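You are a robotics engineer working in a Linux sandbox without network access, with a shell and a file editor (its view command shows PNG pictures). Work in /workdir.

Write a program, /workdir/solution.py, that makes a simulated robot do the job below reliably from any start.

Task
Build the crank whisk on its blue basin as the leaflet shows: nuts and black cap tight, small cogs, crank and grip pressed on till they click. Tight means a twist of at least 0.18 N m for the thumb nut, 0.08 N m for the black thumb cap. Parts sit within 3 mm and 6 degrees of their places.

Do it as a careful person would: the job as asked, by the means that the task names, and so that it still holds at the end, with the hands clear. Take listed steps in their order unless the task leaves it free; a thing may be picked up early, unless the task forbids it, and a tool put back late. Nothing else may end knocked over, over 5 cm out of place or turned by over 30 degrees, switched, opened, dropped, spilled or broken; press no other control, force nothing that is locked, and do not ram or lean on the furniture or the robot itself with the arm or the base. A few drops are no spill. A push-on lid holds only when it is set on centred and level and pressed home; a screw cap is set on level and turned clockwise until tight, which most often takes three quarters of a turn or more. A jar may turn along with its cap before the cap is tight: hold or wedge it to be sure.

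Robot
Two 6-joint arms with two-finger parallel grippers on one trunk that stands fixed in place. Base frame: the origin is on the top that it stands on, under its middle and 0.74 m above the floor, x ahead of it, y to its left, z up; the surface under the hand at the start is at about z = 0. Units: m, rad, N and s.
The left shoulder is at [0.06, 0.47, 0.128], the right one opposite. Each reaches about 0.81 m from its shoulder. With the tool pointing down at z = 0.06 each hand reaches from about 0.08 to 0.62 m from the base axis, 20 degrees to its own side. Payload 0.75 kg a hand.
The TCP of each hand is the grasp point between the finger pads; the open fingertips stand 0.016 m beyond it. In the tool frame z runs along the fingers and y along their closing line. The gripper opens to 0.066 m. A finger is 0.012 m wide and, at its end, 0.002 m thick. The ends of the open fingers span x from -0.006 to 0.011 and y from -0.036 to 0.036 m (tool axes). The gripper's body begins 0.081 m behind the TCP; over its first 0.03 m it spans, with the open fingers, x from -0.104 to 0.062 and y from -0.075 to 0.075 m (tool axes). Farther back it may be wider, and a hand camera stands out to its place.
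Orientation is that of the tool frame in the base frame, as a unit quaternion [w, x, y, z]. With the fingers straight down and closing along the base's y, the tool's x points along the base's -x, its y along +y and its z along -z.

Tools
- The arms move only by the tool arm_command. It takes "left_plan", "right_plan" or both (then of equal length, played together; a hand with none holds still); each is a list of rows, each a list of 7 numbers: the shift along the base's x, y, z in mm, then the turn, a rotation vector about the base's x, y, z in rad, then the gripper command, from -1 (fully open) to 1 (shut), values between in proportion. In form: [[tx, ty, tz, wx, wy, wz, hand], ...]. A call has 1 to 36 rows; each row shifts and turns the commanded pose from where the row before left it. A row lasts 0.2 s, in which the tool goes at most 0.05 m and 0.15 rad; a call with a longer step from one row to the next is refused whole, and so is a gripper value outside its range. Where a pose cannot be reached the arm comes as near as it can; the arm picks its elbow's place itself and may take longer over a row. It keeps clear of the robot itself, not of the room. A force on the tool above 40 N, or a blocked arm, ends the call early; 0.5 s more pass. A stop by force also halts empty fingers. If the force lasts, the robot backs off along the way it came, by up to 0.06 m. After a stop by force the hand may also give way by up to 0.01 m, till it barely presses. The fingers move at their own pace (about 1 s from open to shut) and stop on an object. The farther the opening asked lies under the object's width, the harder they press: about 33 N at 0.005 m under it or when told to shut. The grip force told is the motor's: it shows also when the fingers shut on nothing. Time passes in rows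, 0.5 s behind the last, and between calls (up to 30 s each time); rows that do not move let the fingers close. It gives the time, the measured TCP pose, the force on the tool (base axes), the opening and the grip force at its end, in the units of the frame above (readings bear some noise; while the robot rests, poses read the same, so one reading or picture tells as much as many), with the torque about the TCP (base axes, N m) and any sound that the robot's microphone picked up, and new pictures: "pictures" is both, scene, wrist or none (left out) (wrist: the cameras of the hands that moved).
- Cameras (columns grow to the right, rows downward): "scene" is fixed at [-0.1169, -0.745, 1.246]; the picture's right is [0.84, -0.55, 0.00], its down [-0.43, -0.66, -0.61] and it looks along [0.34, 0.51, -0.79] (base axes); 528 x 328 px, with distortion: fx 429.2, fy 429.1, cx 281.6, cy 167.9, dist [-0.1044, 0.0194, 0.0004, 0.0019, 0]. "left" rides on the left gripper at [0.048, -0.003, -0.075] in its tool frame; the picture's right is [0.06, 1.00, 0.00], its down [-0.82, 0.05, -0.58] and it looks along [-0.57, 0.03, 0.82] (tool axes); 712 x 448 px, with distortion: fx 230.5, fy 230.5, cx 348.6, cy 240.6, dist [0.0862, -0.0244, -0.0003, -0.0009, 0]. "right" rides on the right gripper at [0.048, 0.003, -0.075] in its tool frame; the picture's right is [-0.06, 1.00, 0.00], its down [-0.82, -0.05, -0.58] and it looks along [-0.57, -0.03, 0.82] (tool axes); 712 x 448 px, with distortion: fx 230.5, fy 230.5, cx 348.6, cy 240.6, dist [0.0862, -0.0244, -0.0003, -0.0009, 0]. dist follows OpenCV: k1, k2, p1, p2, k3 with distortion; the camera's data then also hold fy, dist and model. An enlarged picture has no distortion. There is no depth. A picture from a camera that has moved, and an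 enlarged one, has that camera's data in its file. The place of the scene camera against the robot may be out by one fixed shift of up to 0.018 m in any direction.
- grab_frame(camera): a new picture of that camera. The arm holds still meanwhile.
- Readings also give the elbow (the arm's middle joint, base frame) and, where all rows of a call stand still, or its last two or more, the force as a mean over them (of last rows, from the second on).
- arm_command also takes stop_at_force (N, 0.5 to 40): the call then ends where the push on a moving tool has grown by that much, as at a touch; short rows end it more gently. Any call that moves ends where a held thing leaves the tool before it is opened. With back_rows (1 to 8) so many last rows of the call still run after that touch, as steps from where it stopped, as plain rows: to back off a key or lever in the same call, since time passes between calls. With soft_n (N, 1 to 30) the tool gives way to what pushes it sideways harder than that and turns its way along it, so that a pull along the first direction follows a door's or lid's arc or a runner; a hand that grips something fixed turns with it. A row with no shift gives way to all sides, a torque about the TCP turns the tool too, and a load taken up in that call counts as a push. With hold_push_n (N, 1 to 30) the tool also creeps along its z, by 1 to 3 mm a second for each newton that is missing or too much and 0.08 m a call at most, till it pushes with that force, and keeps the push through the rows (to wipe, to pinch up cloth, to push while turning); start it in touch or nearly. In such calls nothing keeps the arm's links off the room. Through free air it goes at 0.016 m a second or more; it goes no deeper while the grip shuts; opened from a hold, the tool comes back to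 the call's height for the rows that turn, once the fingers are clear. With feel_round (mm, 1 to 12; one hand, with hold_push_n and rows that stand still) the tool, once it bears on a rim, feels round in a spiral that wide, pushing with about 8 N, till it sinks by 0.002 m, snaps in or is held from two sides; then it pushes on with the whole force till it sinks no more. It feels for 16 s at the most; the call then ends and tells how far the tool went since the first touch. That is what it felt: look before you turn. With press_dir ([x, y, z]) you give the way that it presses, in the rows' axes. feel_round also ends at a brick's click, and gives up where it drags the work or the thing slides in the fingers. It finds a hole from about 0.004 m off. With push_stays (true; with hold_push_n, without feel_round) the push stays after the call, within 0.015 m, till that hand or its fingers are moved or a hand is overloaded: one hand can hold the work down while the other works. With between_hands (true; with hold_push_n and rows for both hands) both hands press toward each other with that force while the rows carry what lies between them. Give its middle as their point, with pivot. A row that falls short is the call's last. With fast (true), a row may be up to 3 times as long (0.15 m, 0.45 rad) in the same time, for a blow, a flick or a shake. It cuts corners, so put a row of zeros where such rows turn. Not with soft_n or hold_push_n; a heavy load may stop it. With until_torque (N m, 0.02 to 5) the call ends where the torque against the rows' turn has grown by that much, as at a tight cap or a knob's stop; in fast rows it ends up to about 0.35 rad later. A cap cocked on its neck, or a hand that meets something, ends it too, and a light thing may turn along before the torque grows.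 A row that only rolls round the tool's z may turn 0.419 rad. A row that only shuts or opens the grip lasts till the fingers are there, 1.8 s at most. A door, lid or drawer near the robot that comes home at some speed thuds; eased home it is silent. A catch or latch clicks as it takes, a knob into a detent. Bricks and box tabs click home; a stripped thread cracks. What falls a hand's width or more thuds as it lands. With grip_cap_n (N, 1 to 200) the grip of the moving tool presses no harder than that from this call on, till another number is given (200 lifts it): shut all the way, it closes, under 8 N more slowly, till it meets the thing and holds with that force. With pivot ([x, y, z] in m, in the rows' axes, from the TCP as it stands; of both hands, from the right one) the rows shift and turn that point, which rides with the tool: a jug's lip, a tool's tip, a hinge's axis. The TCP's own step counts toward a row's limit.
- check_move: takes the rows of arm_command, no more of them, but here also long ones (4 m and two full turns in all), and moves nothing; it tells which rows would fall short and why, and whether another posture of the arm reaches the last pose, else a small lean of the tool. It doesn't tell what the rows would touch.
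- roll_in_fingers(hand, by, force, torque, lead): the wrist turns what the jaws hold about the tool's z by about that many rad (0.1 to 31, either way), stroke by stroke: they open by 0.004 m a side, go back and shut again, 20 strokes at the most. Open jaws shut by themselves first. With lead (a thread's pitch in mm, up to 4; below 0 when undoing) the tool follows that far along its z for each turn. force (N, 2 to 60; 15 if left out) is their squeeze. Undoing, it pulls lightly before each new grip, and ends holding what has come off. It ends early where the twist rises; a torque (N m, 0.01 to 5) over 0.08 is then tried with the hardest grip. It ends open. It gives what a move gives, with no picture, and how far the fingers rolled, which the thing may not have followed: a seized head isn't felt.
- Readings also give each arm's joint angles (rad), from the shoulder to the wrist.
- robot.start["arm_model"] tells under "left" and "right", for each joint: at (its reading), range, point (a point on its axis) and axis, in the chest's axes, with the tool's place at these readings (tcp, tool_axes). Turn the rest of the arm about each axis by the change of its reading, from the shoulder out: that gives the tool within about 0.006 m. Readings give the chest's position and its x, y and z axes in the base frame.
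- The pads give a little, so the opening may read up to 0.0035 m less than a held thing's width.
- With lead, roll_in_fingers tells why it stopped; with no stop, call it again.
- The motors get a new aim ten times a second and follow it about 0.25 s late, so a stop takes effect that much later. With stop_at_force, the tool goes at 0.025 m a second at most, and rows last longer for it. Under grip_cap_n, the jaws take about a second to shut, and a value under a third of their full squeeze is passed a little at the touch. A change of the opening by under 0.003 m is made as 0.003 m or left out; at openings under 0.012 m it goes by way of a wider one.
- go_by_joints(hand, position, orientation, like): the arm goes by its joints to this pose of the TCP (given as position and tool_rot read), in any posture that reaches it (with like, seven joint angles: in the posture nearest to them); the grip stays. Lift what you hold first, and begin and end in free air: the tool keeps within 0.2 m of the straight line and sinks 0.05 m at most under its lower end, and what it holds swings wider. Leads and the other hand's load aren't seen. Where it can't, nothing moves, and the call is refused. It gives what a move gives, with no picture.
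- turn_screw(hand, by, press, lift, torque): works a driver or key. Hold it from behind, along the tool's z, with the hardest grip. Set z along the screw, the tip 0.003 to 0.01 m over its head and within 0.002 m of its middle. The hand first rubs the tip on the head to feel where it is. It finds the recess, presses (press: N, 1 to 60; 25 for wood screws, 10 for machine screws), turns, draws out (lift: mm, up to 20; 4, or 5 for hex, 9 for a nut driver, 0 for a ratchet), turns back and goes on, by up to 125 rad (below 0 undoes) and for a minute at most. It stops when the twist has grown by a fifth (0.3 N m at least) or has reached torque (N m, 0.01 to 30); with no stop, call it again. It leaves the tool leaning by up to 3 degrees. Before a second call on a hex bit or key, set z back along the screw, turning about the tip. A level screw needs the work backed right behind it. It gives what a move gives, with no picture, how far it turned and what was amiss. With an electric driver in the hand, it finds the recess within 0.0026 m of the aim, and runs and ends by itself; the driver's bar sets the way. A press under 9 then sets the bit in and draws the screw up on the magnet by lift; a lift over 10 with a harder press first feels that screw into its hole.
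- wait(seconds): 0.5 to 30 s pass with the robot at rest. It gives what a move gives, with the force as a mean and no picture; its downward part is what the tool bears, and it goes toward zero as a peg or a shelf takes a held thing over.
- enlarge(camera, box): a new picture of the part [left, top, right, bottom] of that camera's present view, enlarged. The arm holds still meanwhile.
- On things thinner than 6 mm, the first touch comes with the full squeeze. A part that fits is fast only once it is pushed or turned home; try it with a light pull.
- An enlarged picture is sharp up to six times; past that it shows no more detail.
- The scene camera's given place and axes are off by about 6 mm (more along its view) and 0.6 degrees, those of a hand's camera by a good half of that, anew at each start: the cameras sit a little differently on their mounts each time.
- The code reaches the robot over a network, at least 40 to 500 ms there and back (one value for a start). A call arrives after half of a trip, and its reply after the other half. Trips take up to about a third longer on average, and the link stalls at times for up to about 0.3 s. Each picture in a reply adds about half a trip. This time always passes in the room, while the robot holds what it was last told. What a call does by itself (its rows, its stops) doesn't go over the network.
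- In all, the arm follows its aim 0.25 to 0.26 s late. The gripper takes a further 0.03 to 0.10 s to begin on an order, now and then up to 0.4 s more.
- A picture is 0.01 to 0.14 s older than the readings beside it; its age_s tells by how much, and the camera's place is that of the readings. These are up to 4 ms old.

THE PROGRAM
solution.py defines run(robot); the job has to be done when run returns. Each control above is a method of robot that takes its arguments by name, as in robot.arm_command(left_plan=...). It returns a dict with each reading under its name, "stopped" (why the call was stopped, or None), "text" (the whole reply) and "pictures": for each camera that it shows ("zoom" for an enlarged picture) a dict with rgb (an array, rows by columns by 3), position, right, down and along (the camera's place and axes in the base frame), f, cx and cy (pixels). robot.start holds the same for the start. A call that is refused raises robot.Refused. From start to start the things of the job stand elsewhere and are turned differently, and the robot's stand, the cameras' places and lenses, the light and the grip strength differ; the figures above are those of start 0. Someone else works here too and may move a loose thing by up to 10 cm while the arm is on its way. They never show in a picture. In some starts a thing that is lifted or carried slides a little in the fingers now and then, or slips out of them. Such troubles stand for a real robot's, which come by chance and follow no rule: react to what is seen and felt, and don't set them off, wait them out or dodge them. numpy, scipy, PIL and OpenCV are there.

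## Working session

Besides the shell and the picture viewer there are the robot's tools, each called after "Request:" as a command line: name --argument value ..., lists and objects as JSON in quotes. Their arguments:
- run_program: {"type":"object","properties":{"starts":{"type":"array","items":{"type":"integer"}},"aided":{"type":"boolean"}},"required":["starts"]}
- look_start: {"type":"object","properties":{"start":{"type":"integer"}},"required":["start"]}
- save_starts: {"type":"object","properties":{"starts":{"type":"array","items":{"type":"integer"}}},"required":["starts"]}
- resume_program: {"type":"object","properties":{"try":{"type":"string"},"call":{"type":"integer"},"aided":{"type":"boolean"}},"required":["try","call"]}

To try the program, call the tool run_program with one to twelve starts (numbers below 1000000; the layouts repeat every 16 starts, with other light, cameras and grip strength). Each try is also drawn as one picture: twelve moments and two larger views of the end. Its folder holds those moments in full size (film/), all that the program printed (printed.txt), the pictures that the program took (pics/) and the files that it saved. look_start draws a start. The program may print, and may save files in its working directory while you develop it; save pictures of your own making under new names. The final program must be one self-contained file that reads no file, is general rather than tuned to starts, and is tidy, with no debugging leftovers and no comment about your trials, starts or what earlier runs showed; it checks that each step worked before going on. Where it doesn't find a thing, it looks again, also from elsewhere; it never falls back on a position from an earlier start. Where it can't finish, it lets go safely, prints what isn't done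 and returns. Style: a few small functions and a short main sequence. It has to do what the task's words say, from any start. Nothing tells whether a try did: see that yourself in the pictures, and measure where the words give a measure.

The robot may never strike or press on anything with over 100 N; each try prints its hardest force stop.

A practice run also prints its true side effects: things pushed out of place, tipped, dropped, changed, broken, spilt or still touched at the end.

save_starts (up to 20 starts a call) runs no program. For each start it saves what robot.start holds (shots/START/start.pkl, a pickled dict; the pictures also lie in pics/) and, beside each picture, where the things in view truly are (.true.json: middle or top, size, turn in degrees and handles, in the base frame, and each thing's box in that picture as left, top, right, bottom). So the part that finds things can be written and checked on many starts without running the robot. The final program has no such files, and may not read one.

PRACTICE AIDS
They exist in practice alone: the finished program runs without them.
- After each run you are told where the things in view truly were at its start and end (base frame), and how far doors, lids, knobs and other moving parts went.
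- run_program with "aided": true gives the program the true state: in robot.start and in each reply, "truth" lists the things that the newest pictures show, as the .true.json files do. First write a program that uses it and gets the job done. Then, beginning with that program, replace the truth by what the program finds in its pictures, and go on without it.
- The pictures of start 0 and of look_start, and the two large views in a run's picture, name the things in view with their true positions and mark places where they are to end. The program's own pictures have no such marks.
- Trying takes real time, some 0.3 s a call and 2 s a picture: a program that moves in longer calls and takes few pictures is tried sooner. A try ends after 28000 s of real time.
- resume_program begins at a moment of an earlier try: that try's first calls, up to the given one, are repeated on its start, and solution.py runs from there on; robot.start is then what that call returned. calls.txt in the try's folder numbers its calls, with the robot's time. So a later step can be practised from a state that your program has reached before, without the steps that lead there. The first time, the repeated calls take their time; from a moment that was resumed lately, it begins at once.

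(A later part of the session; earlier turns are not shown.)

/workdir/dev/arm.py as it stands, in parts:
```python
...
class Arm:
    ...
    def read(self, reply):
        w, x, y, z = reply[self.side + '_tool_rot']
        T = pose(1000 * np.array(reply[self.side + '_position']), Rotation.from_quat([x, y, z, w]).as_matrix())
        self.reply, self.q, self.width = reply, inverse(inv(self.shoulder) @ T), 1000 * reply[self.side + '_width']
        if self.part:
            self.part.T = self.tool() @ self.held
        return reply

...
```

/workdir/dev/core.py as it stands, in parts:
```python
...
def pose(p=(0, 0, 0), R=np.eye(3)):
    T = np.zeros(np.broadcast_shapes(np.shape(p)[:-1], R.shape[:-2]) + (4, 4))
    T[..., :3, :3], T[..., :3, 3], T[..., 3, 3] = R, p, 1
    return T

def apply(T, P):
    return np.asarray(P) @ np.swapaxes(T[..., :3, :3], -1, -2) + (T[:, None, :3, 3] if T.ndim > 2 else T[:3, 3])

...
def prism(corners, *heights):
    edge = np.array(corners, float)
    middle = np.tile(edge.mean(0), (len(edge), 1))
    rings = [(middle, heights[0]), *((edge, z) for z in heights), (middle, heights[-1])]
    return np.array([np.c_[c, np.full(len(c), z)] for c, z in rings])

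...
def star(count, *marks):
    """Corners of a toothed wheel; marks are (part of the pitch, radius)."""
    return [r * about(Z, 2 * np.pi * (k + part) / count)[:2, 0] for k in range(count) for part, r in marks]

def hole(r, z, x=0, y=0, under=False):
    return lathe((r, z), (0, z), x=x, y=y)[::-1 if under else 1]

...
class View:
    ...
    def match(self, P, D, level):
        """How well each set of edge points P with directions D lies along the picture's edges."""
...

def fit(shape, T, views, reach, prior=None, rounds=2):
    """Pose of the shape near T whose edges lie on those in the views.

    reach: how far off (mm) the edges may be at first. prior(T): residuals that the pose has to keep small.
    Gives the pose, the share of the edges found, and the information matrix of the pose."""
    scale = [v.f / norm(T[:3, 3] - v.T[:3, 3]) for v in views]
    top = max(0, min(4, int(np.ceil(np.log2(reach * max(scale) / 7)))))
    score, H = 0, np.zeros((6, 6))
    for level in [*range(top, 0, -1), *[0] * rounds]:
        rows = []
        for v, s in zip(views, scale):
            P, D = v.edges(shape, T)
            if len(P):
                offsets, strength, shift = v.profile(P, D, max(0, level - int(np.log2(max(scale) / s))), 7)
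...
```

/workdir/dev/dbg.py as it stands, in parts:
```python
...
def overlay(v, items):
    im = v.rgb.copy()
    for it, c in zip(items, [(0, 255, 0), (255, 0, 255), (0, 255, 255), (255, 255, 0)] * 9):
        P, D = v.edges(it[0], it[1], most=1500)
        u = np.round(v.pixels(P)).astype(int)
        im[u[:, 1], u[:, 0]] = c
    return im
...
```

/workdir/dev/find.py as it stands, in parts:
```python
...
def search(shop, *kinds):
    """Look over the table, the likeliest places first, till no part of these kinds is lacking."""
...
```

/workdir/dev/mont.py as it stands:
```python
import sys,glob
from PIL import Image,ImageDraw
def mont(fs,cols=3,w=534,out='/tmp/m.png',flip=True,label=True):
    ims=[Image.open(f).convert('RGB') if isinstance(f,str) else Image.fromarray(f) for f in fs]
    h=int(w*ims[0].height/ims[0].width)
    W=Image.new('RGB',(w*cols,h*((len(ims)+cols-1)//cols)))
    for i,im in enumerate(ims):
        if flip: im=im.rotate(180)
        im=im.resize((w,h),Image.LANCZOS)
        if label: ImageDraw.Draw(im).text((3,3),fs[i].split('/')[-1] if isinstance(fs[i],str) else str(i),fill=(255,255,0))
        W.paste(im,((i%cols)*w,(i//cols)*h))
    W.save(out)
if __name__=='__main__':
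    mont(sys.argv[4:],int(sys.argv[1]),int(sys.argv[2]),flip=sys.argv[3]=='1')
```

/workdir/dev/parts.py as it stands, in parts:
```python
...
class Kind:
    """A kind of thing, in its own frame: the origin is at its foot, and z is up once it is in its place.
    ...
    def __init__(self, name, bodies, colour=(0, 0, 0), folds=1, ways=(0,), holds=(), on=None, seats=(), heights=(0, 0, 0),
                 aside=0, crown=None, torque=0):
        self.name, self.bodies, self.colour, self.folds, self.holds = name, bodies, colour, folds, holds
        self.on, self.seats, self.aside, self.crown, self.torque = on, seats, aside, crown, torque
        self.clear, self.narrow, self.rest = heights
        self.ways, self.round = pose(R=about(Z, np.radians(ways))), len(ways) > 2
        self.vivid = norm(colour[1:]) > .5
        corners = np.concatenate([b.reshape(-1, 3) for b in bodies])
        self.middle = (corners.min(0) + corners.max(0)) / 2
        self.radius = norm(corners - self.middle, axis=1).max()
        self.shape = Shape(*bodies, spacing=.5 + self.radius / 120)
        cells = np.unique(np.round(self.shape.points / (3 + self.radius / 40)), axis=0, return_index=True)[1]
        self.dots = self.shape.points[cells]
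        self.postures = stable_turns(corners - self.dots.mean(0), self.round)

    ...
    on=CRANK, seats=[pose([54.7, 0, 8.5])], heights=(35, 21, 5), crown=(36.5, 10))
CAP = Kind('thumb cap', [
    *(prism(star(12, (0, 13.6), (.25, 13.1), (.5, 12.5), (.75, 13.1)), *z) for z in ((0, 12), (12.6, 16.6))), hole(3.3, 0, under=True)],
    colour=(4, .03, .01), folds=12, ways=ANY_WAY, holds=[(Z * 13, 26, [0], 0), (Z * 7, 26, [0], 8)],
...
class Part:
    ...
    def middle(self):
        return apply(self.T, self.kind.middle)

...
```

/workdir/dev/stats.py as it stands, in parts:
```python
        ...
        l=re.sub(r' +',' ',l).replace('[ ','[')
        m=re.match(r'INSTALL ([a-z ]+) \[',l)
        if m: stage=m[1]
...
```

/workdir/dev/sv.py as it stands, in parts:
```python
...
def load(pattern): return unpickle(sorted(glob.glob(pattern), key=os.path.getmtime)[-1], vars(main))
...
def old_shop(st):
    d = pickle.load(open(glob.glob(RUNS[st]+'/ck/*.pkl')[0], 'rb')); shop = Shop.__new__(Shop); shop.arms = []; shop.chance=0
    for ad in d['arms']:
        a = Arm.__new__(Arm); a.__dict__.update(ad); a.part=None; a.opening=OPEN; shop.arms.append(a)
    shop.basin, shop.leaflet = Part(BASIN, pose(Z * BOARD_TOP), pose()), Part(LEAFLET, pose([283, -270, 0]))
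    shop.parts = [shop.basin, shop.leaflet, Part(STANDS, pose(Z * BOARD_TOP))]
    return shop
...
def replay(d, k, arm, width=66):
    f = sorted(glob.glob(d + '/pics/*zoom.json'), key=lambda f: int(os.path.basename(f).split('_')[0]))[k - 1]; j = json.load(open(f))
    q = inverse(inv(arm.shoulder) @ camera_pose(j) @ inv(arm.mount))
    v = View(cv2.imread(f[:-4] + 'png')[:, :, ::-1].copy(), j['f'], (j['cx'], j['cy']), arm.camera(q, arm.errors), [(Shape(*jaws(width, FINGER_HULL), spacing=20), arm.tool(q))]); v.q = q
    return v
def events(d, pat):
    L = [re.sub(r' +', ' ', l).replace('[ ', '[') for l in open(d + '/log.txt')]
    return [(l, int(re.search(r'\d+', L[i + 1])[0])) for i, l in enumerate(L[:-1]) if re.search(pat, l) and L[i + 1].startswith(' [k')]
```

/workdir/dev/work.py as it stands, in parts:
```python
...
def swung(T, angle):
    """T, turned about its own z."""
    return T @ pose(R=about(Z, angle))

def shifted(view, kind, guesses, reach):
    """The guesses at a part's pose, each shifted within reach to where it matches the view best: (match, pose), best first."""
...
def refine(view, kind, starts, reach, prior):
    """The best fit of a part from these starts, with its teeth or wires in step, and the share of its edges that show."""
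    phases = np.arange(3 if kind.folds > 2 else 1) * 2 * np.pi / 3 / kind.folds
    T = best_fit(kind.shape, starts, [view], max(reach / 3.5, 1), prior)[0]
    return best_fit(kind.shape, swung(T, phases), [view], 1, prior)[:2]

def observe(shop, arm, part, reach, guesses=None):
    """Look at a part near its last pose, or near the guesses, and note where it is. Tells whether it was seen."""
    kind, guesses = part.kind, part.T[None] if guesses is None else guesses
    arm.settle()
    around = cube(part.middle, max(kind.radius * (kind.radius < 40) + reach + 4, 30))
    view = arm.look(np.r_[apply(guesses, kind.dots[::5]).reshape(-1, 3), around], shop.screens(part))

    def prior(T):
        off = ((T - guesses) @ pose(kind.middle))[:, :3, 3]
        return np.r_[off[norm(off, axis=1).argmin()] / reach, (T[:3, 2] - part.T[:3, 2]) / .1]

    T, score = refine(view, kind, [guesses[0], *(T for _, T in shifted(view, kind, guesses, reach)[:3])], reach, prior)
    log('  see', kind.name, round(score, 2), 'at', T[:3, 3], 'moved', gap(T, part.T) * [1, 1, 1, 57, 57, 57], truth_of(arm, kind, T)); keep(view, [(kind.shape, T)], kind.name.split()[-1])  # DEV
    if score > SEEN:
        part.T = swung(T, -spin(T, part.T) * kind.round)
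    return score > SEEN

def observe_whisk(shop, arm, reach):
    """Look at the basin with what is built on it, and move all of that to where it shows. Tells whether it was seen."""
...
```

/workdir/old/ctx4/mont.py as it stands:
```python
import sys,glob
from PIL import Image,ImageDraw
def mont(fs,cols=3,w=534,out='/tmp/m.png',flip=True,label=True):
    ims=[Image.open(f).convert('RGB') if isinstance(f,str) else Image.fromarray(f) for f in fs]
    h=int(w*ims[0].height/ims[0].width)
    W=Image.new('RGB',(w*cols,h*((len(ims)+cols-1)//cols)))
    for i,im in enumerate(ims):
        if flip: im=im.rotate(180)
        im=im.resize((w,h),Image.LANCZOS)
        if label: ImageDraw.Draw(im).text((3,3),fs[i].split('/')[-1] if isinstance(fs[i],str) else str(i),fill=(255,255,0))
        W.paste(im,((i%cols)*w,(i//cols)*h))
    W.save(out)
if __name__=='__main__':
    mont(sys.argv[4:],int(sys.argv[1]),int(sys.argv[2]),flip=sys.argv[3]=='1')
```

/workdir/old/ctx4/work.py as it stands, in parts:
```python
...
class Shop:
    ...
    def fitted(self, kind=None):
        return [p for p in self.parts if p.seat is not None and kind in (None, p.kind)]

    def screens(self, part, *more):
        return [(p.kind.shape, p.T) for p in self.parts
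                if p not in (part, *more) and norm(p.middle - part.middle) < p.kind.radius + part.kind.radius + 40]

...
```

View /tmp/m.png

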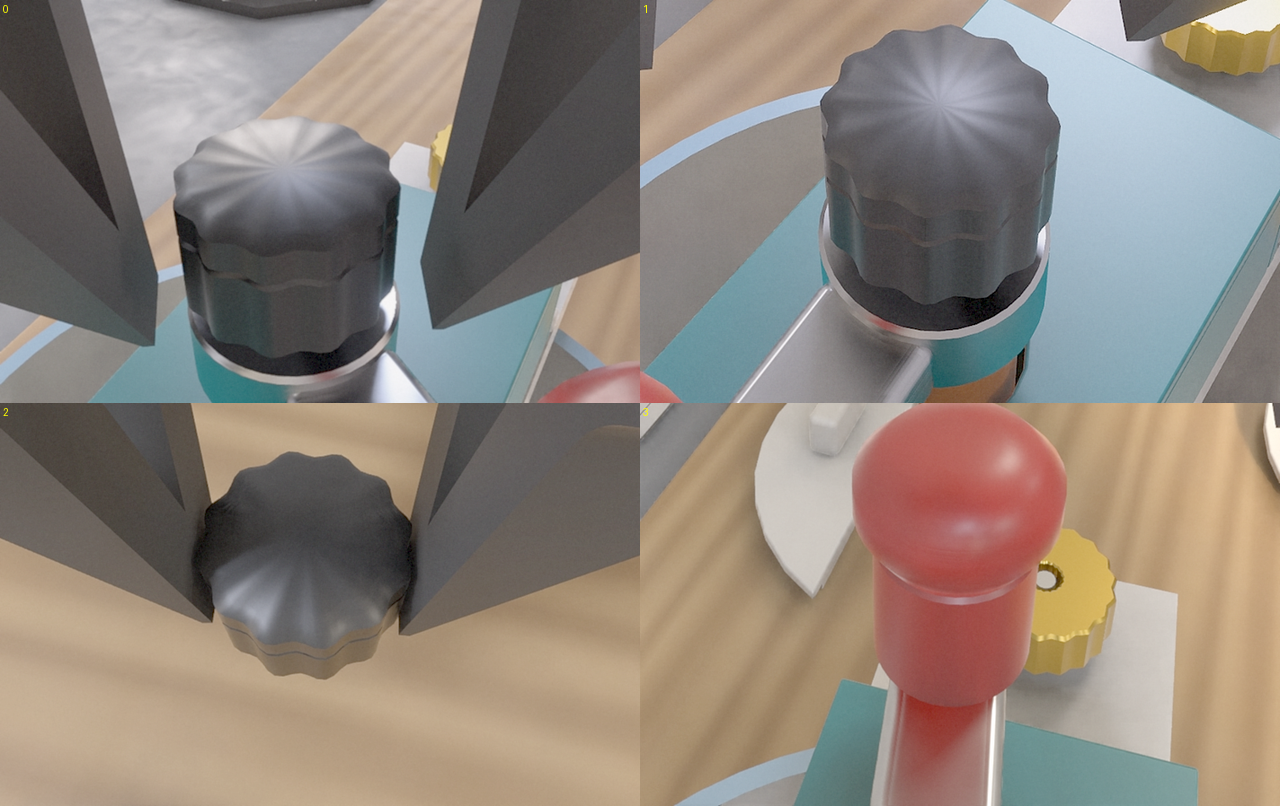

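```bash
cd /workdir; python3 -c "
import json;j=json.load(open('runs/034_start49/pics/'+sorted(__import__('os').listdir('runs/034_start49/pics'))[10].replace('png','json')));print({k:(v if not isinstance(v,list) else '..') for k,v in j.items()})"
cat > dev/ds.py <<'E'
# data set of logged observations: view, kind, result position, true position
from sv import *
def dataset(runs, name, stage=None):
    out=[]
    for d in sum((sorted(glob.glob(f'/workdir/runs/{p}*')) for p in runs),[]):
        cks=sorted(glob.glob(d+'/ck/*.pkl'),key=os.path.getmtime)
        if not cks: continue
        shop=load(cks[-1]); side='left'; width=66; st=''; ck=None
        L=[re.sub(r' +',' ',l).replace('[ ','[') for l in open(d+'/log.txt')]
        for i,l in enumerate(L[:-1]):
            m=re.match(r'INSTALL ([a-z ]+) \[',l)
            if m: st=m[1]
            m=re.match(r'== CK .* call (\d+)',l)
            if m: ck=glob.glob(d+f'/ck/*_{m[1]}.pkl')[0]
            m=re.match(r' travel (left|right)',l)
            if m: side=m[1]
            m=re.match(r' see ([a-z ]+) ([\d.]+) at \[(.*?)\] moved \[(.*?)\](?: \| err \[(.*?)\] tilt ([\d.]+)/(\d+) yaw ([-\d.]+))?',l)
            if m and m[1]==name and m[5] and (stage is None or st in stage):
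                held=any(x.startswith(' held') for x in L[i+2:i+3]) or 'slipped' in L[i+2]
                w=float(L[i+2].split()[-1]) if L[i+2].startswith(' held') else None
                out.append(dict(d=d,k=int(re.search(r'\d+',L[i+1])[0]),arm=shop.arms[side=='right'],ck=ck,stage=st,score=float(m[2]),at=np.array(m[3].split(),float),
                    moved=np.array(m[4].split(),float),err=np.array(m[5].split(),float),tilt=int(m[7]),yaw=float(m[8]),held=held,width=w))
    return out
E
cat > /tmp/t22.py <<'E'
from ds import *
D=[e for e in dataset(['032','034'],'thumb cap') if e['tilt']<3]
D=D[::2]+[e for e in D[1::2] if e['score']<.5]
print(len(D))
for e in D: e['v']=replay(e['d'],e['k'],e['arm'],e['width'] or (26 if e['held'] else 37))
def lobes(n,a=13.05,b=.55): return star(12,*[(k/n,a+b*np.cos(2*np.pi*k/n)) for k in range(n)])
def capk(*b): return Kind('thumb cap',[*b,hole(3.3,0,under=True)],folds=12,ways=ANY_WAY)
def dome(c,h,top):
    p=prism(c,0,h); p[-1,:,2]=top; return p
V={'old':CAP,
 'smooth':capk(prism(lobes(8),0,16.6)),
 'smooth17':capk(prism(lobes(8),0,17.2)),
 'smooth+line':capk(prism(lobes(8),0,16.6),prism(lobes(8),12.3,12.3)[1:2].repeat(2,0)*[1,1,1]+[[[0,0,0]],[[0,0,.01]]]),
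 'smooth groove':capk(prism(lobes(8),0,12),prism(lobes(8),12.6,16.6)),
 'dome':capk(dome(lobes(8),16.6,18)),
}
for name,K in V.items():
    R=[]
    for e in D:
        T0=pose(e['at']-e['err']); T0[2,3]+=CAP.middle[2]-8.5
        prior=lambda T: np.r_[(apply(T,K.middle)-apply(T0,K.middle))/2,(T[:3,2]-Z)/.1]
        T,s=refine(e['v'],K,[T0,*(T for _,T in shifted(e['v'],K,T0[None],2))],2,prior)
        R.append([s,*(T-T0)[:3,3],np.degrees(np.arccos(T[2,2]))])
    R=np.array(R); print(f'{name:14s} score',np.percentile(R[:,0],[0,5,25,50]),'xy',np.percentile(np.hypot(R[:,1],R[:,2]),[50,95]),'z',np.percentile(R[:,3],[2,50,98]),'tilt',np.percentile(R[:,4],[50,90,100]),flush=True)
E
time dev/py /tmp/t22.py 2>&1 | tail -12
```

```text
{'position': '..', 'right': '..', 'down': '..', 'along': '..', 'f': 281.8, 'cx': 416.3, 'cy': 284.6, 'age_s': 0.038}
69
old            score [0.29 0.4  0.5  0.56] xy [2.27 3.05] z [-2.88 -0.22  0.79] tilt [0.75 1.61 7.64]
smooth         score [0.38 0.41 0.68 0.74] xy [2.26 3.13] z [-3.7  -0.35  0.66] tilt [ 0.8   2.73 10.1 ]
smooth17       score [0.38 0.42 0.6  0.68] xy [2.33 3.26] z [-2.31 -0.84  0.13] tilt [0.84 4.34 9.38]
smooth+line    score [0.31 0.39 0.69 0.73] xy [2.27 3.06] z [-2.54 -0.21  1.15] tilt [0.77 1.83 8.2 ]
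smooth groove  score [0.3  0.42 0.59 0.63] xy [2.3  3.09] z [-1.71 -0.2   1.12] tilt [0.89 1.76 6.42]
dome           score [0.37 0.43 0.68 0.75] xy [2.24 3.1 ] z [-4.1  -0.35  0.65] tilt [0.81 2.69 9.83]
real	0m26.380s
user	0m25.298s
sys	0m0.422s
```

```bash
cd /workdir; cat > /tmp/t23.py <<'E'
exec(open('/tmp/t22.py').read().split('V={')[0])
line=lambda c,z: np.array([np.c_[c,np.full(len(c),h)] for h in (z,z+.01)])
V={'smooth':capk(prism(lobes(8),0,16.6)), 'line':capk(prism(lobes(8),0,16.6),line(np.array(lobes(8)),12.3)),
   'half':capk(prism(lobes(8),0,12.3,16.6)[:3], prism(lobes(8),12.3,16.6)[1:]),
   'smooth6':capk(prism(lobes(6),0,16.6))}
for name,K in V.items():
  for reach,ph in ((4,1),(4,3)):
    R=[];ims=[]
    for e in D:
        T0=pose(e['at']-e['err']); T0[2,3]+=CAP.middle[2]-8.5
        prior=lambda T: np.r_[(apply(T,K.middle)-apply(T0,K.middle))/reach,(T[:3,2]-Z)/.1]
        T,s=refine(e['v'],K,[T0,*(T for _,T in shifted(e['v'],K,swung(T0,np.arange(ph)*np.radians(10)),reach))],reach,prior)
        R.append([s,*(T-T0)[:3,3],np.degrees(np.arccos(T[2,2]))]); ims.append(overlay(e['v'],[(K.shape,T)]))
    R=np.array(R); print(f'{name:8s}',reach,ph,'score',np.percentile(R[:,0],[0,5,25,50]),'xy',np.percentile(np.hypot(R[:,1],R[:,2]),[50,95]),'z',np.percentile(R[:,3],[0,5,50,98]),'tilt',np.percentile(R[:,4],[50,90,100]),flush=True)
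    if name=='smooth' and ph==3: mont([ims[k] for k in np.argsort(R[:,0])[:6]],3,420)
E
time dev/py /tmp/t23.py 2>&1 | tail -12
```

```text
69
smooth   4 1 score [0.33 0.44 0.68 0.73] xy [2.33 3.17] z [-4.62 -4.2  -0.41  0.66] tilt [ 0.71  3.34 10.11]
smooth   4 3 score [0.63 0.68 0.71 0.76] xy [2.33 3.07] z [-1.8  -1.49 -0.24  0.66] tilt [0.72 1.1  5.16]
line     4 1 score [0.31 0.53 0.69 0.74] xy [2.31 3.06] z [-4.65 -1.76 -0.21  0.7 ] tilt [0.68 1.12 9.03]
line     4 3 score [0.64 0.67 0.7  0.74] xy [2.31 3.06] z [-1.99 -1.61 -0.22  0.68] tilt [0.67 1.01 4.5 ]
half     4 1 score [0.29 0.36 0.69 0.72] xy [2.31 3.1 ] z [-4.75 -2.2  -0.22  1.96] tilt [ 0.71  3.34 12.6 ]
half     4 3 score [0.64 0.67 0.69 0.74] xy [2.31 3.06] z [-2.   -1.6  -0.24  0.68] tilt [0.66 1.   4.4 ]
smooth6  4 1 score [0.36 0.41 0.68 0.74] xy [2.26 3.29] z [-4.75 -4.07 -0.34  2.03] tilt [0.72 4.23 9.95]
smooth6  4 3 score [0.63 0.69 0.71 0.77] xy [2.3  3.05] z [-1.78 -1.47 -0.21  0.68] tilt [0.72 1.06 5.25]
real	0m45.100s
user	0m43.679s
sys	0m0.634s
```

```bash
cd /workdir; python3 - <<'E'
def sub(f,a,b):
    s=open(f).read(); assert s.count(a)==1,(f,a,s.count(a)); open(f,'w').write(s.replace(a,b))
sub('dev/parts.py',"""    *(prism(star(12, (0, 13.6), (.25, 13.1), (.5, 12.5), (.75, 13.1)), *z) for z in ((0, 12), (12.6, 16.6))), hole(3.3, 0, under=True)],""",
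"""    prism(star(12, *((k / 6, 13.05 + .55 * np.cos(k * np.pi / 3)) for k in range(6))), 0, 16.6), hole(3.3, 0, under=True)],""")
sub('dev/parts.py',"""        self.vivid = norm""","""        self.phases = np.arange(3 if folds > 2 else 1) * 2 * np.pi / 3 / folds
        self.vivid = norm""")
sub('dev/parts.py',"""self.name, self.bodies, self.colour, self.folds, self.holds = name, bodies, colour, folds, holds""","""self.name, self.bodies, self.colour, self.holds = name, bodies, colour, holds""")
sub('dev/work.py',"""    phases = np.arange(3 if kind.folds > 2 else 1) * 2 * np.pi / 3 / kind.folds
""","")
sub('dev/work.py',"swung(T, phases)","swung(T, kind.phases)")
sub('dev/work.py',"part.T[None] if guesses is None","swung(part.T, part.kind.phases) if guesses is None")
E
cat > /tmp/t24.py <<'E'
from ds import *
import core,see,work
D=[e for e in dataset(['032','034'],'whisk',['thumb cap']) ]
D=[e for e in D if e['score']<.5]+[e for e in D if e['score']>=.5][::5]
print(len(D))
src=open('/workdir/dev/core.py').read(); src=src[src.index('def fit('):]
old=core.fit
def variant(a,b):
    g=dict(vars(core)); exec(src.replace(a,b),g); return g['fit']
near_=variant("norm(T[:3, 3] - v.T[:3, 3])","np.percentile(norm(apply(T, shape.points[::10]) - v.T[:3, 3], axis=1), 20)")
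rng=np.random.default_rng(0)
for e in D:
    e['v']=replay(e['d'],e['k'],e['arm'],37); e['shop']=load(e['ck']); e['off']=rng.normal(0,1,3)*[1,1,1]
for name,F,reach in (('old',old,4),('near',near_,4),('near',near_,8),('old',old,12)):
    work.fit=F; R=[]; ims=[]
    for e in D:
        shop=e['shop']; arm=e['arm']; v=e['v']; arm.look=lambda P,screens=(): (setattr(v,'screens',v.screens[:1]+list(screens)),v)[1]
        T0=[p.T.copy() for p in shop.parts]
        sh=e['at']-e['err']+e['off']-(shop.basin.T[:3,3]-12*Z)
        for p in shop.fitted(): p.T=pose(sh)@p.T
        got=[]; work.log=lambda *a: got.append(a); work.keep=lambda v,it,t: ims.append(overlay(v,it))
        observe_whisk(shop,arm,reach)
        R.append([got[0][1],*(got[0][3]-e['at']+e['err'])])
        for p,T in zip(shop.parts,T0): p.T=T
    R=np.array(R); print(name,reach,'score',np.percentile(R[:,0],[0,5,25,50]),'xy',np.percentile(np.hypot(R[:,1],R[:,2]),[50,95]),'z',np.percentile(R[:,3],[0,5,50,95,100]),flush=True)
    if name=='near' and reach==8: mont([ims[k] for k in np.argsort(R[:,0])[:4]],2,640)
E
time dev/py /tmp/t24.py 2>&1 | tail -12
```

```text
32
old 4 score [0.15 0.23 0.53 0.64] xy [1.53 3.43] z [-2.2  -1.91 -0.04  1.94  2.02]
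near 4 score [0.15 0.36 0.56 0.63] xy [1.73 3.43] z [-2.02 -1.74 -0.04  1.46  1.96]
near 8 score [0.42 0.5  0.62 0.65] xy [2.   5.25] z [-2.08 -1.75  0.03  1.32  1.92]
old 12 score [0.43 0.5  0.62 0.65] xy [1.97 5.3 ] z [-2.03 -1.75 -0.01  1.3   1.9 ]
real	0m15.462s
user	0m15.046s
sys	0m0.194s
```

```bash
cd /workdir; show(){ sed -E 's/ +/ /g' runs/034_start$1/log.txt | grep -v '\[k\|relax' | grep -B$3 -A$4 -m1 -E "$2" | cut -c1-${5:-190}; echo ----; }; show 51 'drive cog has slipped' 11 3; show 53 'slipped out 495' 11 24; show 52 'guard is not where' 7 12
```

```text
INSTALL drive cog [ 0. 0. 10.]
 route drive cog 1.649 direct 1.649 right take 1.031 put 0.618 left 0.0 G [ 0.38 0. -0.92] 22 to [ 1.08 -2.66 117.52] [0. 0. 1.]
 travel right [ -66.47 -485.67 88.48] spare 5.0 top 183.09
 see drive cog 0.81 at [ -70.16 -471.37 9.02] moved [ 0.8 -1.97 -0.32 -0.49 0.1 -0.06] | err [ 1.85 -0.52 1.96] tilt 23.0/23 yaw -87.0
 see drive cog 0.82 at [ -70.3 -471.52 9.11] moved [-0.15 -0.15 0.09 -0.03 0.11 -0.1 ] | err [ 1.73 -0.66 2.05] tilt 23.0/23 yaw -87.0
 aim 1 0.735 above -0.5
 width 19.6 32.9 held0 [14.44 1.08 39.15]
 see drive cog 0.8 at [ -71.86 -471.37 39.17] moved [-1.39 -0.08 0.69 1.41 -1.94 4.64] | err [ 2.14 -1.09 0.86] tilt 24.3/24 yaw -81.0
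 held [14.02 -0.32 38.61] [-0.4 0. -0.92] width 19.6
 travel right [ -0.3 -4.64 236.53] spare 5.0 top 269.738
 >> 1161.8 heard: thud, thud, thud | stopped in row 5 (right hand): the held thing left the tool; the commanded pose is now the measured one
FAILED install the drive cog has slipped out 1161.8 call 795
 travel right [-36.19 -90.97 307.19] spare 5.0 top 307.187
 see whisk 0.73 at [ 1.19 -2.82 0.41] moved [ 0.11 -0.16 0.39 -0.12 0.31 -0.4 ] | err [0.52 0.3 0.31] tilt 0.3/0 yaw -88.0
 travel right [-105.96 -458.88 318.39] spare 5.0 top 332.513
----
 seated [-0.04 0.26 0.28 -0.08 0.22 -0.04] basin [ 0.97 -0.48 -0.26]
== CK done bridge call 312 t 474.5
INSTALL thumb nut [ 0. 97. 10.]
 route thumb nut 2.122 direct 2.122 left take 1.751 put 0.371 left 0.0 G [-0.26 0. -0.97] 28 to [ 1.42 96.51 117.43] [0. 0. 1.]
 route thumb nut 0.156 direct 0.156 left take 0.005 put 0.152 left 0.0 G [ 0. 0. -1.] 28 to [ 1.42 96.51 117.43] [0. 0. 1.]
 travel left [-160.31 132.08 74.13] spare 2.605 top 203.389
 see thumb nut 0.84 at [-161.51 136.3 12.97] moved [-1.57 2.67 0.37 0.26 1.21 19.62] | err [-0.52 0.33 0.72] tilt 0.3/0 yaw -35.0
 see thumb nut 0.86 at [-161.41 136.64 13.26] moved [ 0.1 0.34 0.29 -0.06 0.1 19.64] | err [-0.43 0.68 1.01] tilt 0.3/0 yaw -35.0
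 aim 3 1.248 above -0.508
 width 26.5 33.1 held0 [ 1.28 -0.48 21.01]
 >> 495.8 stopped in row 2 (left hand): the held thing left the tool; the commanded pose is now the measured one
FAILED install the thumb nut has slipped out 495.8 call 325
 travel left [-36.84 86.6 307.86] spare 5.0 top 307.86
 see whisk 0.7 at [ 0.71 -0.28 0.37] moved [-0.26 0.21 0.44 0.24 0.1 0.16] | err [ 0.81 -0.53 0.27] tilt 0.3/0 yaw -90.0
 route thumb nut 2.734 direct 2.734 left take 1.849 put 0.885 left 0.0 G [-0.26 0. -0.97] 28 to [ 1.06 96.27 117.87] [0. 0. 1.]
 travel left [-149. 315.52 70.68] spare 5.0 top 307.034
 see thumb nut 0.88 at [-161.93 327.09 13.03] moved [-2.52 0.24 1.52 -0.4 0.09 -0.16] | err [-0.94 0.17 0.78] tilt 0.5/0 yaw 113.0
 see thumb nut 0.77 at [-161.2 327.3 12.77] moved [ 0.73 0.2 -0.26 -0.79 -2.64 -0.31] | err [-0.57 0.48 0.51] tilt 3.0/0 yaw 113.0
 aim 2 0.267 above 1.078
 width 25.2 32.7 held0 [-0.19 -0.03 22.25]
 see thumb nut 0.81 at [-161.47 328.06 42.3 ] moved [ 0.05 0.74 -0.28 1.43 3.01 -2.84] | err [-1.39 1.08 1.05] tilt 0.6/0 yaw 110.0
 held [ 0.23 0.51 22.65] [ 0.25 0. -0.97] width 25.2
 travel left [ 6.84 97.18 211.75] spare 5.0 top 211.755
 >> 529.6 stopped in row 5 (left hand): the held thing left the tool; the commanded pose is now the measured one
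FAILED install the thumb nut has slipped out 529.6 call 349
 travel left [-71.6 51.4 310.49] spare 5.0 top 310.492
 see whisk 0.73 at [ 0.56 -0.55 0.06] moved [-0.34 0.18 -0.31 0.19 0.13 -0.09] | err [ 0.7 -0.75 -0.04] tilt 0.2/0 yaw -90.0
 travel left [-72.72 244.57 317.38] spare 5.0 top 319.801
SCAN [-52.65 183.91 0. ] left 546.9
 spot [-86. 291. 20.] [31. 32.] ('thumb nut', 0.76, 1.81, 0.1, 0.0, array([-86., 290., 16.]), '| err [ 1.17 0.5 -4.16] tilt 0.4/180 yaw 128.0')
 travel left [-50.76 230.99 325.14] spare 16.949 top 325.135
SCAN [ 8.04 159.07 15. ] left 553.5
 travel left [-231.3 201.66 332.46] spare 5.0 top 332.458
SCAN [-208.26 142.47 15. ] left 558.8
 spot [-195. 100. 20.] [24. 32.] ('thumb nut', 0.8, 1.95, 0.9, 89.0, array([-191., 97., 14.]), '| err [ 0.83 -0.99 0.93] tilt 89.0/90 yaw 71.0')
 route thumb nut 6.347 direct 6.347 left take 5.964 put 0.382 left 0.0 G [ 0. 0. -1.] 28 to [ 1.13 96.09 117.56] [0. 0. 1.]
----
 see grip 0.75 at [ -2.88 -57.37 165.08] moved [-34. -8.56 -4.15 0.04 0.25 -31.74] | err [ 1.61 1.32 -1.28] tilt 1.8/2 yaw -71.0
CRANK off -0.682 right
INSTALL guard [ 1. 0. 88.5]
 route guard 38.991 direct 1027.56 right take 1.868 put 1.683 left 35.44 G [ 0.61 -0. -0.79] 30.0 to [-233.12 153.45 0. ] [0. 0. 1.]
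 route guard 35.662 direct 1027.312 right take 0.05 put 0.214 left 35.399 G [ 0. 0. -1.] 30.0 to [-313.75 -140. 0. ] [0. 0. 1.]
 travel right [ 85.86 -266.7 84.8 ] spare 5.0 top 315.839
 see guard 0.14 at [ 132.09 -269.44 6.66] moved [ -1.65 -11.55 -5.93 -0.78 1.87 -0.91] | err [-6.43 58.23 -4.65] tilt 2.2/0 yaw 99.0
FAILED install the guard is not where it was 1880.4 call 1226
 travel right [-69.28 -55.06 310.45] spare 2.397 top 310.452
 see whisk 0.74 at [ 1.38 -1.82 -0.33] moved [ 0.39 -0.2 -0.44 -0.12 -0.04 0.08] | err [ 0.34 0.31 -0.43] tilt 0.1/0 yaw -93.0
 route guard 41.22 direct 1028.979 right take 2.188 put 2.08 left 36.952 G [ 0.61 -0. -0.79] 30.0 to [-233.12 153.45 0. ] [0. 0. 1.]
 travel right [-187.68 -205.44 74.71] spare 1.506 top 312.825
 see guard 0.62 at [-205.65 -201.86 13.28] moved [ 0.13 -1.43 -1.59 -0.59 -0.73 0.06] | err [ 0.33 -0.99 0.41] tilt 0.6/0 yaw -104.0
 see guard 0.7 at [-205.59 -201.88 13.75] moved [ 0.05 -0.02 0.48 0.58 0.71 0.02] | err [ 0.56 -1.13 0.1 ] tilt 0.5/0 yaw -104.0
 aim 1 1.031 above -0.835
 width 30.8 33.2 held0 [-50.96 0.44 -5.08]
 see guard 0.77 at [-205.52 -203.18 44.25] moved [-0.15 0.72 0.67 -0.28 0.6 0.11] | err [ 0.79 -2.31 0.07] tilt 0.9/0 yaw -104.0
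 held [-50.81 -0.21 -5.81] [ 0.62 -0. -0.78] width 30.8
 travel right [-254.46 191.26 47.03] spare 1.151 top 183.24
 put down [-2.96 0.04 6.64 0.22 0.02 0.01] 3.106
----
```

```bash
cd /workdir; show(){ sed -E 's/ +/ /g' runs/034_start$1/log.txt | grep -v '\[k' | grep -B$3 -A$4 -m1 -E "$2" | cut -c1-${5:-170}; echo ----; }; show 50 'steps farther' 4 16; show 50 'lies otherwise' 5 5; show 50 'crank is not to be' 10 2;  show 54 '706.5 stopped' 7 8; show 54 '1028.4 heard' 4 6;  show 53 '1421.2 heard' 4 6
```

```text
 >> 128.3 left hand out of reach, approached as far as the arm can: row 4 (row 4: joint 5 at its end (1 is at the shoulder); short by 0.021 m and 0.087 rad)
 travel left [-217.06 434.49 326.65] spare 5.0 top 379.813
 relax [-95.87 -18.41 0.76 13.76 -40.89 -92.51] 
 >> 130.6 left hand out of reach, approached as far as the arm can: row 2 (row 2: joint 5 at its end (1 is at the shoulder); short by 0.026 m and 0.105 rad)
FAILED search row 1 steps farther than a row can; nothing moved 130.6 call 111
 relax [-12.78 -18.3 1.27 -2.64 1.62 -16.97] 
 relax [ 22.68 -14.95 -0.33 -6.12 3.86 5.74] 
 >> 155.5 left hand out of reach, approached as far as the arm can: row 23 (row 23: joint 6 at its end (1 is at the shoulder); short by 0.002 m and 0.052 rad)
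FAILED search row 1 steps farther than a row can; nothing moved 155.5 call 119
 relax [-3422.36 -9.63 0.41 572.2 -290.44 3242.62] 
 relax [ 3242.04 -40.53 -0.97 -618.65 -240.35 -3451.07] 
 >> 166.7 left hand out of reach, approached as far as the arm can: row 3 (row 3: joint 5, 6 at its end (1 is at the shoulder); short by 0.006 m and 0.035 rad)
 travel left [-42.68 51.5 317.58] spare 5.0 top 373.43
 relax [-3309.02 -13.63 0.1 742.66 -293.27 3472.52] 
 >> 178.5 left hand out of reach, approached as far as the arm can: row 34 (row 34: joint 1, 6 at its end (1 is at the shoulder); short by 0.008 m and 0.087 rad)
FAILED search row 1 steps farther than a row can; nothing moved 178.5 call 127
 relax [ 7.59 -5.18 0.53 -0.16 -3.94 3.74] 
 relax [11.42 -3.52 -0.53 -1.43 -6.2 1.55] 
 >> 209.2 left hand out of reach, approached as far as the arm can: row 9 (row 9: joint 1, 5 at its end (1 is at the shoulder); short by 0.008 m and 0.052 rad)
 travel left [-28.57 63.96 316.7 ] spare 5.0 top 429.662
 relax [-2.38 -4.5 0.94 2.26 -6.45 2.09] 
----
 route thumb nut 1.889 direct 1.889 left take 1.801 put 0.088 left 0.0 G [-0.13 0. -0.99] 28 to [ 1.39 97.73 117.53] [0. 0. 1.]
 route thumb nut 0.81 direct 0.81 left take 0.723 put 0.088 left 0.0 G [-0.13 0. -0.99] 28 to [ 1.39 97.73 117.53] [0. 0. 1.]
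 travel left [-168.79 199.51 60.8 ] spare 0.836 top 185.992
 see thumb nut 0.75 at [-176.68 199.64 -0.6 ] moved [ 1.19 -0.64 -0.66 0.01 -7.46 -0.14] | err [ 1.31 0.65 -0.91] tilt 7.5/0 yaw 165.0
 see thumb nut 0.56 at [-176.11 199.72 -1.49] moved [ 0.57 0.08 -0.89 -0.09 -1.98 0.01] | err [ 1.61 0.75 -1.84] tilt 9.5/0 yaw 165.0
FAILED install the thumb nut lies otherwise than it seemed 462.9 call 369
 relax [ 0.49 -18. -0.56 -0.09 -2.57 0.33] 
 relax [ -1.38 -18.98 0.26 -0.27 -5.54 -3.28] 
 travel left [-10.76 73.16 315.73] spare 5.0 top 315.735
 see whisk 0.62 at [0.78 0.27 0.1 ] moved [-0.51 -0.45 0.07 -0.09 0.37 0.07] | err [ 1.17 0.37 -0.01] tilt 0.4/0 yaw -90.0
 route thumb nut 2.779 direct 2.779 left take 2.156 put 0.623 left 0.0 G [-0.13 0. -0.99] 28 to [ 1.48 97.45 117.59] [0. 0. 1.]
----
 lower 0 [-0.01 -0.73 11.41 -0.11 1.23 -0.2 ] lead [ 0. -2. -8. -1. -3. 8.]
 aim 0 0.595 above 4.0
 lower 0 [ 1.17 -0.59 6.61 -0.48 1.52 -0.38] lead [ 1. -3. -8. -0. 1. 8.]
 lower 0 [ 1.56 -0.11 4.92 -0.52 1.48 -0.31] lead [ 0. -0. -7. -2. 1. 12.]
 see grip 0.77 at [ 9.21 -51.5 170.75] moved [ 0.05 0.06 0.06 0.31 -0.18 -1.09] | err [-0.36 -0.54 1.39] tilt 1.3/1 yaw -99.0
 held [16.26 -0.39 17.07] [-0.88 -0. -0.48] width 23.5
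 on [ 1.77 -0.14 4.1 -0.18 1.38 -0.45]
 relax [ 0.96 -18.84 0.02 -0.06 -1.9 -1.13] 
 see whisk 0.67 at [ 0.45 2.24 -0.55] moved [ 0.18 0.28 -0.5 -0.17 -0.05 0.02] | err [-0.6 -0.58 -0.65] tilt 0.2/0 yaw -87.0
 see crank 0.38 at [ 0.98 2.44 157.56] moved [ 0.15 -1.14 -0.4 0.26 0.25 2.06] | err [-1.05 1.9 0.14] tilt 0.6/1 yaw -81.0
FAILED install the crank is not to be seen 1364.8 call 1056
 relax [ 0.61 -16.7 -3.49 -0.28 -0.67 1.78] 
 relax [ -0.07 -18.51 -0.79 2.7 -0.77 -3.07] 
----
 width 26.2 29.1 held0 [-2.63 -0.1 19.4 ]
 see thumb nut 0.76 at [ 79.23 209.9 39.12] moved [-1.07 -0.97 -0.95 -2.73 1.28 6.01] | err [ 0.56 0.37 -1.15] tilt 4.3/1 yaw -56.0
 held [-2.31 1.01 20.7 ] [ 0.45 -0.04 -0.89] width 26.2
 travel left [ 2.76 -86.14 208.49] spare 4.216 top 208.6
 see thumb nut 0.96 at [ 1.79 -85.81 189.87] moved [ 0.35 0.92 1.61 2.26 -1.6 5. ] | err [ 0.66 -0.23 -0.39] tilt 3.3/4 yaw -58.0
 held [-2.43 0.58 18.86] [ 0.48 -0.01 -0.88] width 26.2
 see whisk 0.74 at [0.48 4.03 0.06] moved [ 0.19 0.4 0.63 0.01 0.07 -0.45] | err [ 0.54 1.02 -0.04] tilt 0.1/0 yaw -89.0
 >> 706.5 stopped in row 2 (left hand): the force on the tool passed its limit at 40 N (the readings are from after the stop); the commanded pose is now the measured one
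 relax [ 0.36 -18.8 -2.6 -2.39 -1.13 -0.22] 
 see thumb nut 0.91 at [ 3.14 -93.6 128.49] moved [ 0.29 -0.21 -0. -1.02 -1.28 -1.45] | err [1.03 0.43 0.23] tilt 0.8/1 yaw -65.0
 held [-2.24 0.3 18.97] [ 0.47 0.01 -0.88] width 25.3
 see whisk 0.8 at [0.72 4.09 0.19] moved [ 0.12 0.07 0.12 -0.02 0. 0.06] | err [0.73 1.1 0.09] tilt 0.0/0 yaw -89.0
 aim 2 0.549 above 10.292
 lower 0 [ 0.36 -0.33 24.79 -0.23 -0.9 0.09] lead [ 1. -57. 1. -4. -6. 4.]
 lower 0 [ 0.5 -0.75 9.28 0.75 -0.23 0.06] lead [ 0. -38. -5. -2. 0. 1.]
 lower 0 [ 1.05 -1.04 9.06 0.74 -0.36 0.17] lead [ 1. -33. -4. -5. 2. 3.]
----
 see small cog 0.73 at [ 0.79 33.66 119.34] moved [-0.75 0.64 -2.15 -0.06 0.09 2.68] | err [-0.23 -0.28 0.34] tilt 0.4/0 yaw 98.0
 aim 1 0.372 above -0.155
 press 12 False [3.1, -3.2, 15.9] [-0.52 -0.34 25.47]
 press 22 False [6.6, -8.6, 31.3] [-0.36 -0.4 25.45]
 >> 1028.4 heard: snap | stopped in row 6 (left hand): the force on the tool passed its limit at 40 N (the readings are from after the stop); the commanded pose is now th
 press 30 True [1.8, -3.6, 3.0] [-0.49 0.02 24.71]
 relax [ 0.11 -18.36 0.6 -0.01 -6.25 0.09] 
 see whisk 0.64 at [ 1.03 -0.38 -0.63] moved [-0.27 0.03 -2.01 -0.1 -0.18 0.1 ] | err [-0.15 -0.28 -0.73] tilt 0.2/0 yaw -90.0
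 see small cog 0.73 at [ 0.89 33.71 117.92] moved [ 0.77 -0.17 0.56 0.04 0. 2.77] | err [-0.14 -0.24 -0.08] tilt 0.4/0 yaw 99.0
 seated [ 0.58 -0.1 0.56 -0.31 -0.18 -0. ] basin [ 0.7 -0.2 0.64]
== CK done small cog call 689 t 1034.1
----
 see small cog 0.66 at [ -0.16 -33.91 119. ] moved [ 1.33 -1.3 -0.31 0.03 -0.05 6.53] | err [-0.18 0.07 0. ] tilt 0.1/0 yaw 102.0
 aim 1 0.333 above 0.117
 press 12 False [4.8, 3.9, 15.6] [ 1.32 0.14 26.99]
 press 22 False [5.9, 7.9, 30.0] [ 1.39 0.07 27.11]
 >> 1421.2 heard: snap | stopped in row 7 (right hand): the force on the tool passed its limit at 40 N (the readings are from after the stop); the commanded pose is now t
 press 30 True [3.5, 4.9, 3.1] [ 1.13 0.06 25.79]
 relax [ 0.3 -15.68 -4.34 -0.75 -1.19 1.96] 
 see whisk 0.69 at [-0.01 -0.06 -0.58] moved [ 0.94 0.08 -0.56 0.16 0.02 -0.02] | err [ 0.01 -0.23 -0.68] tilt 0.2/0 yaw -90.0
 see small cog 0.66 at [ -0.36 -33.92 117.69] moved [-1.16 0.21 0.26 -0.03 0.03 6.56] | err [-0.37 0.07 -0.31] tilt 0.1/0 yaw 102.0
 seated [-0.59 0.44 0.26 0.07 -0.07 0. ] basin [ 0.03 -0.36 0.34]
== CK done small cog call 857 t 1428.1
----
```

```bash
cd /workdir; sed -E 's/ +/ /g' runs/034_start50/log.txt | grep -v '\[k' | grep -B9 -m1 '128.3 left' | cut -c1-150; grep -h 'out of reach' runs/03[24]_*/log.txt | wc -l; grep -h '  press ' runs/03[24]_*/log.txt | awk '{print $2,$3}' | sort | uniq -c; cat > /tmp/t25.py <<'E'
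from ds import *
for name,K in (('thumb nut',NUT),('thumb cap',CAP)):
  D=[e for e in dataset(['032','034'],name) if e['tilt']<2 and e['at'][2]<50 and e['score']>.3]
  for e in D: e['v']=replay(e['d'],e['k'],e['arm'],e['width'] or 42)
  for sd in (.1,.03,.01):
    R=[]
    for e in D:
        T0=pose(e['at']-e['err']); reach=4
        prior=lambda T: np.r_[(apply(T,K.middle)-apply(T0,K.middle))/reach,(T[:3,2]-Z)/sd]
        T,s=refine(e['v'],K,[T0,*(T for _,T in shifted(e['v'],K,swung(T0,K.phases),reach))],reach,prior)
        R.append([s,*(T-T0)[:3,3],np.degrees(np.arccos(T[2,2]))])
    R=np.array(R); print(name,len(R),sd,'score',np.percentile(R[:,0],[0,5,25,50]),'z',np.percentile(R[:,3],[0,5,50,98]),'tilt',np.percentile(R[:,4],[50,90,100]),flush=True)
E
dev/py /tmp/t25.py; python3 - <<'E'
import pickle,glob
s=pickle.load(open(glob.glob('/workdir/shots/*/start.pkl')[0],'rb')); print(s['arm_model']['left']['range'])
E
```

```text
 travel left [-22.93 242.75 324.55] spare 5.0 top 337.243
SCAN [ 0. 150. 15.] left 112.3
 spot [154. 159. 20.] [103. 62.] ('beater', 0.69, 1.75, 0.4, 0.0, array([127., 169., 68.]), '| err [ 1.5 -0.1 -0.1] tilt 0.2/0 yaw 6.0')
 travel left [-88.6 428.73 326.6 ] spare 5.0 top 332.104
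SCAN [ 0. 430. 15.] left 118.0
 spot [-81. 389. 20.] [30. 32.] ('thumb nut', 0.81, 1.97, 0.3, 0.0, array([-84., 389., 19.]), '| err [ 2.13 0.95 -1.07] tilt 0.1/0 yaw 59.0')
 travel left [103.77 263.42 325.71] spare 5.0 top 343.084
SCAN [170. 200. 15.] left 123.7
 travel left [-217.06 434.49 326.65] spare 5.0 top 371.32
 >> 128.3 left hand out of reach, approached as far as the arm can: row 4 (row 4: joint 5 at its end (1 is at the shoulder); short by 0.021 m and 0.08
6
     34 12 False
      3 22 False
     31 22 True
      3 30 True
thumb nut 52 0.1 score [0.58 0.73 0.79 0.82] z [-2.38 -1.07  0.28  1.26] tilt [0.47 3.18 7.45]
thumb nut 52 0.03 score [0.71 0.75 0.8  0.82] z [-1.43 -0.9   0.37  1.32] tilt [0.29 0.69 2.59]
thumb nut 52 0.01 score [0.71 0.75 0.79 0.81] z [-1.44 -0.92  0.39  1.3 ] tilt [0.12 0.3  0.62]
thumb cap 24 0.1 score [0.72 0.73 0.82 0.86] z [-2.36 -1.79 -0.39  0.56] tilt [0.52 2.08 4.52]
thumb cap 24 0.03 score [0.72 0.74 0.8  0.86] z [-2.32 -1.78 -0.39  0.57] tilt [0.37 1.73 3.33]
thumb cap 24 0.01 score [0.71 0.73 0.79 0.85] z [-1.79 -1.78 -0.4   0.57] tilt [0.15 0.5  0.66]
[[-3.05433, 3.05433], [-1.81514, 1.22173], [0.0, 0.0], [0.03491, 3.10669], [-3.05433, 3.05433], [-1.8326, 2.19911], [-3.05433, 3.05433]]
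```

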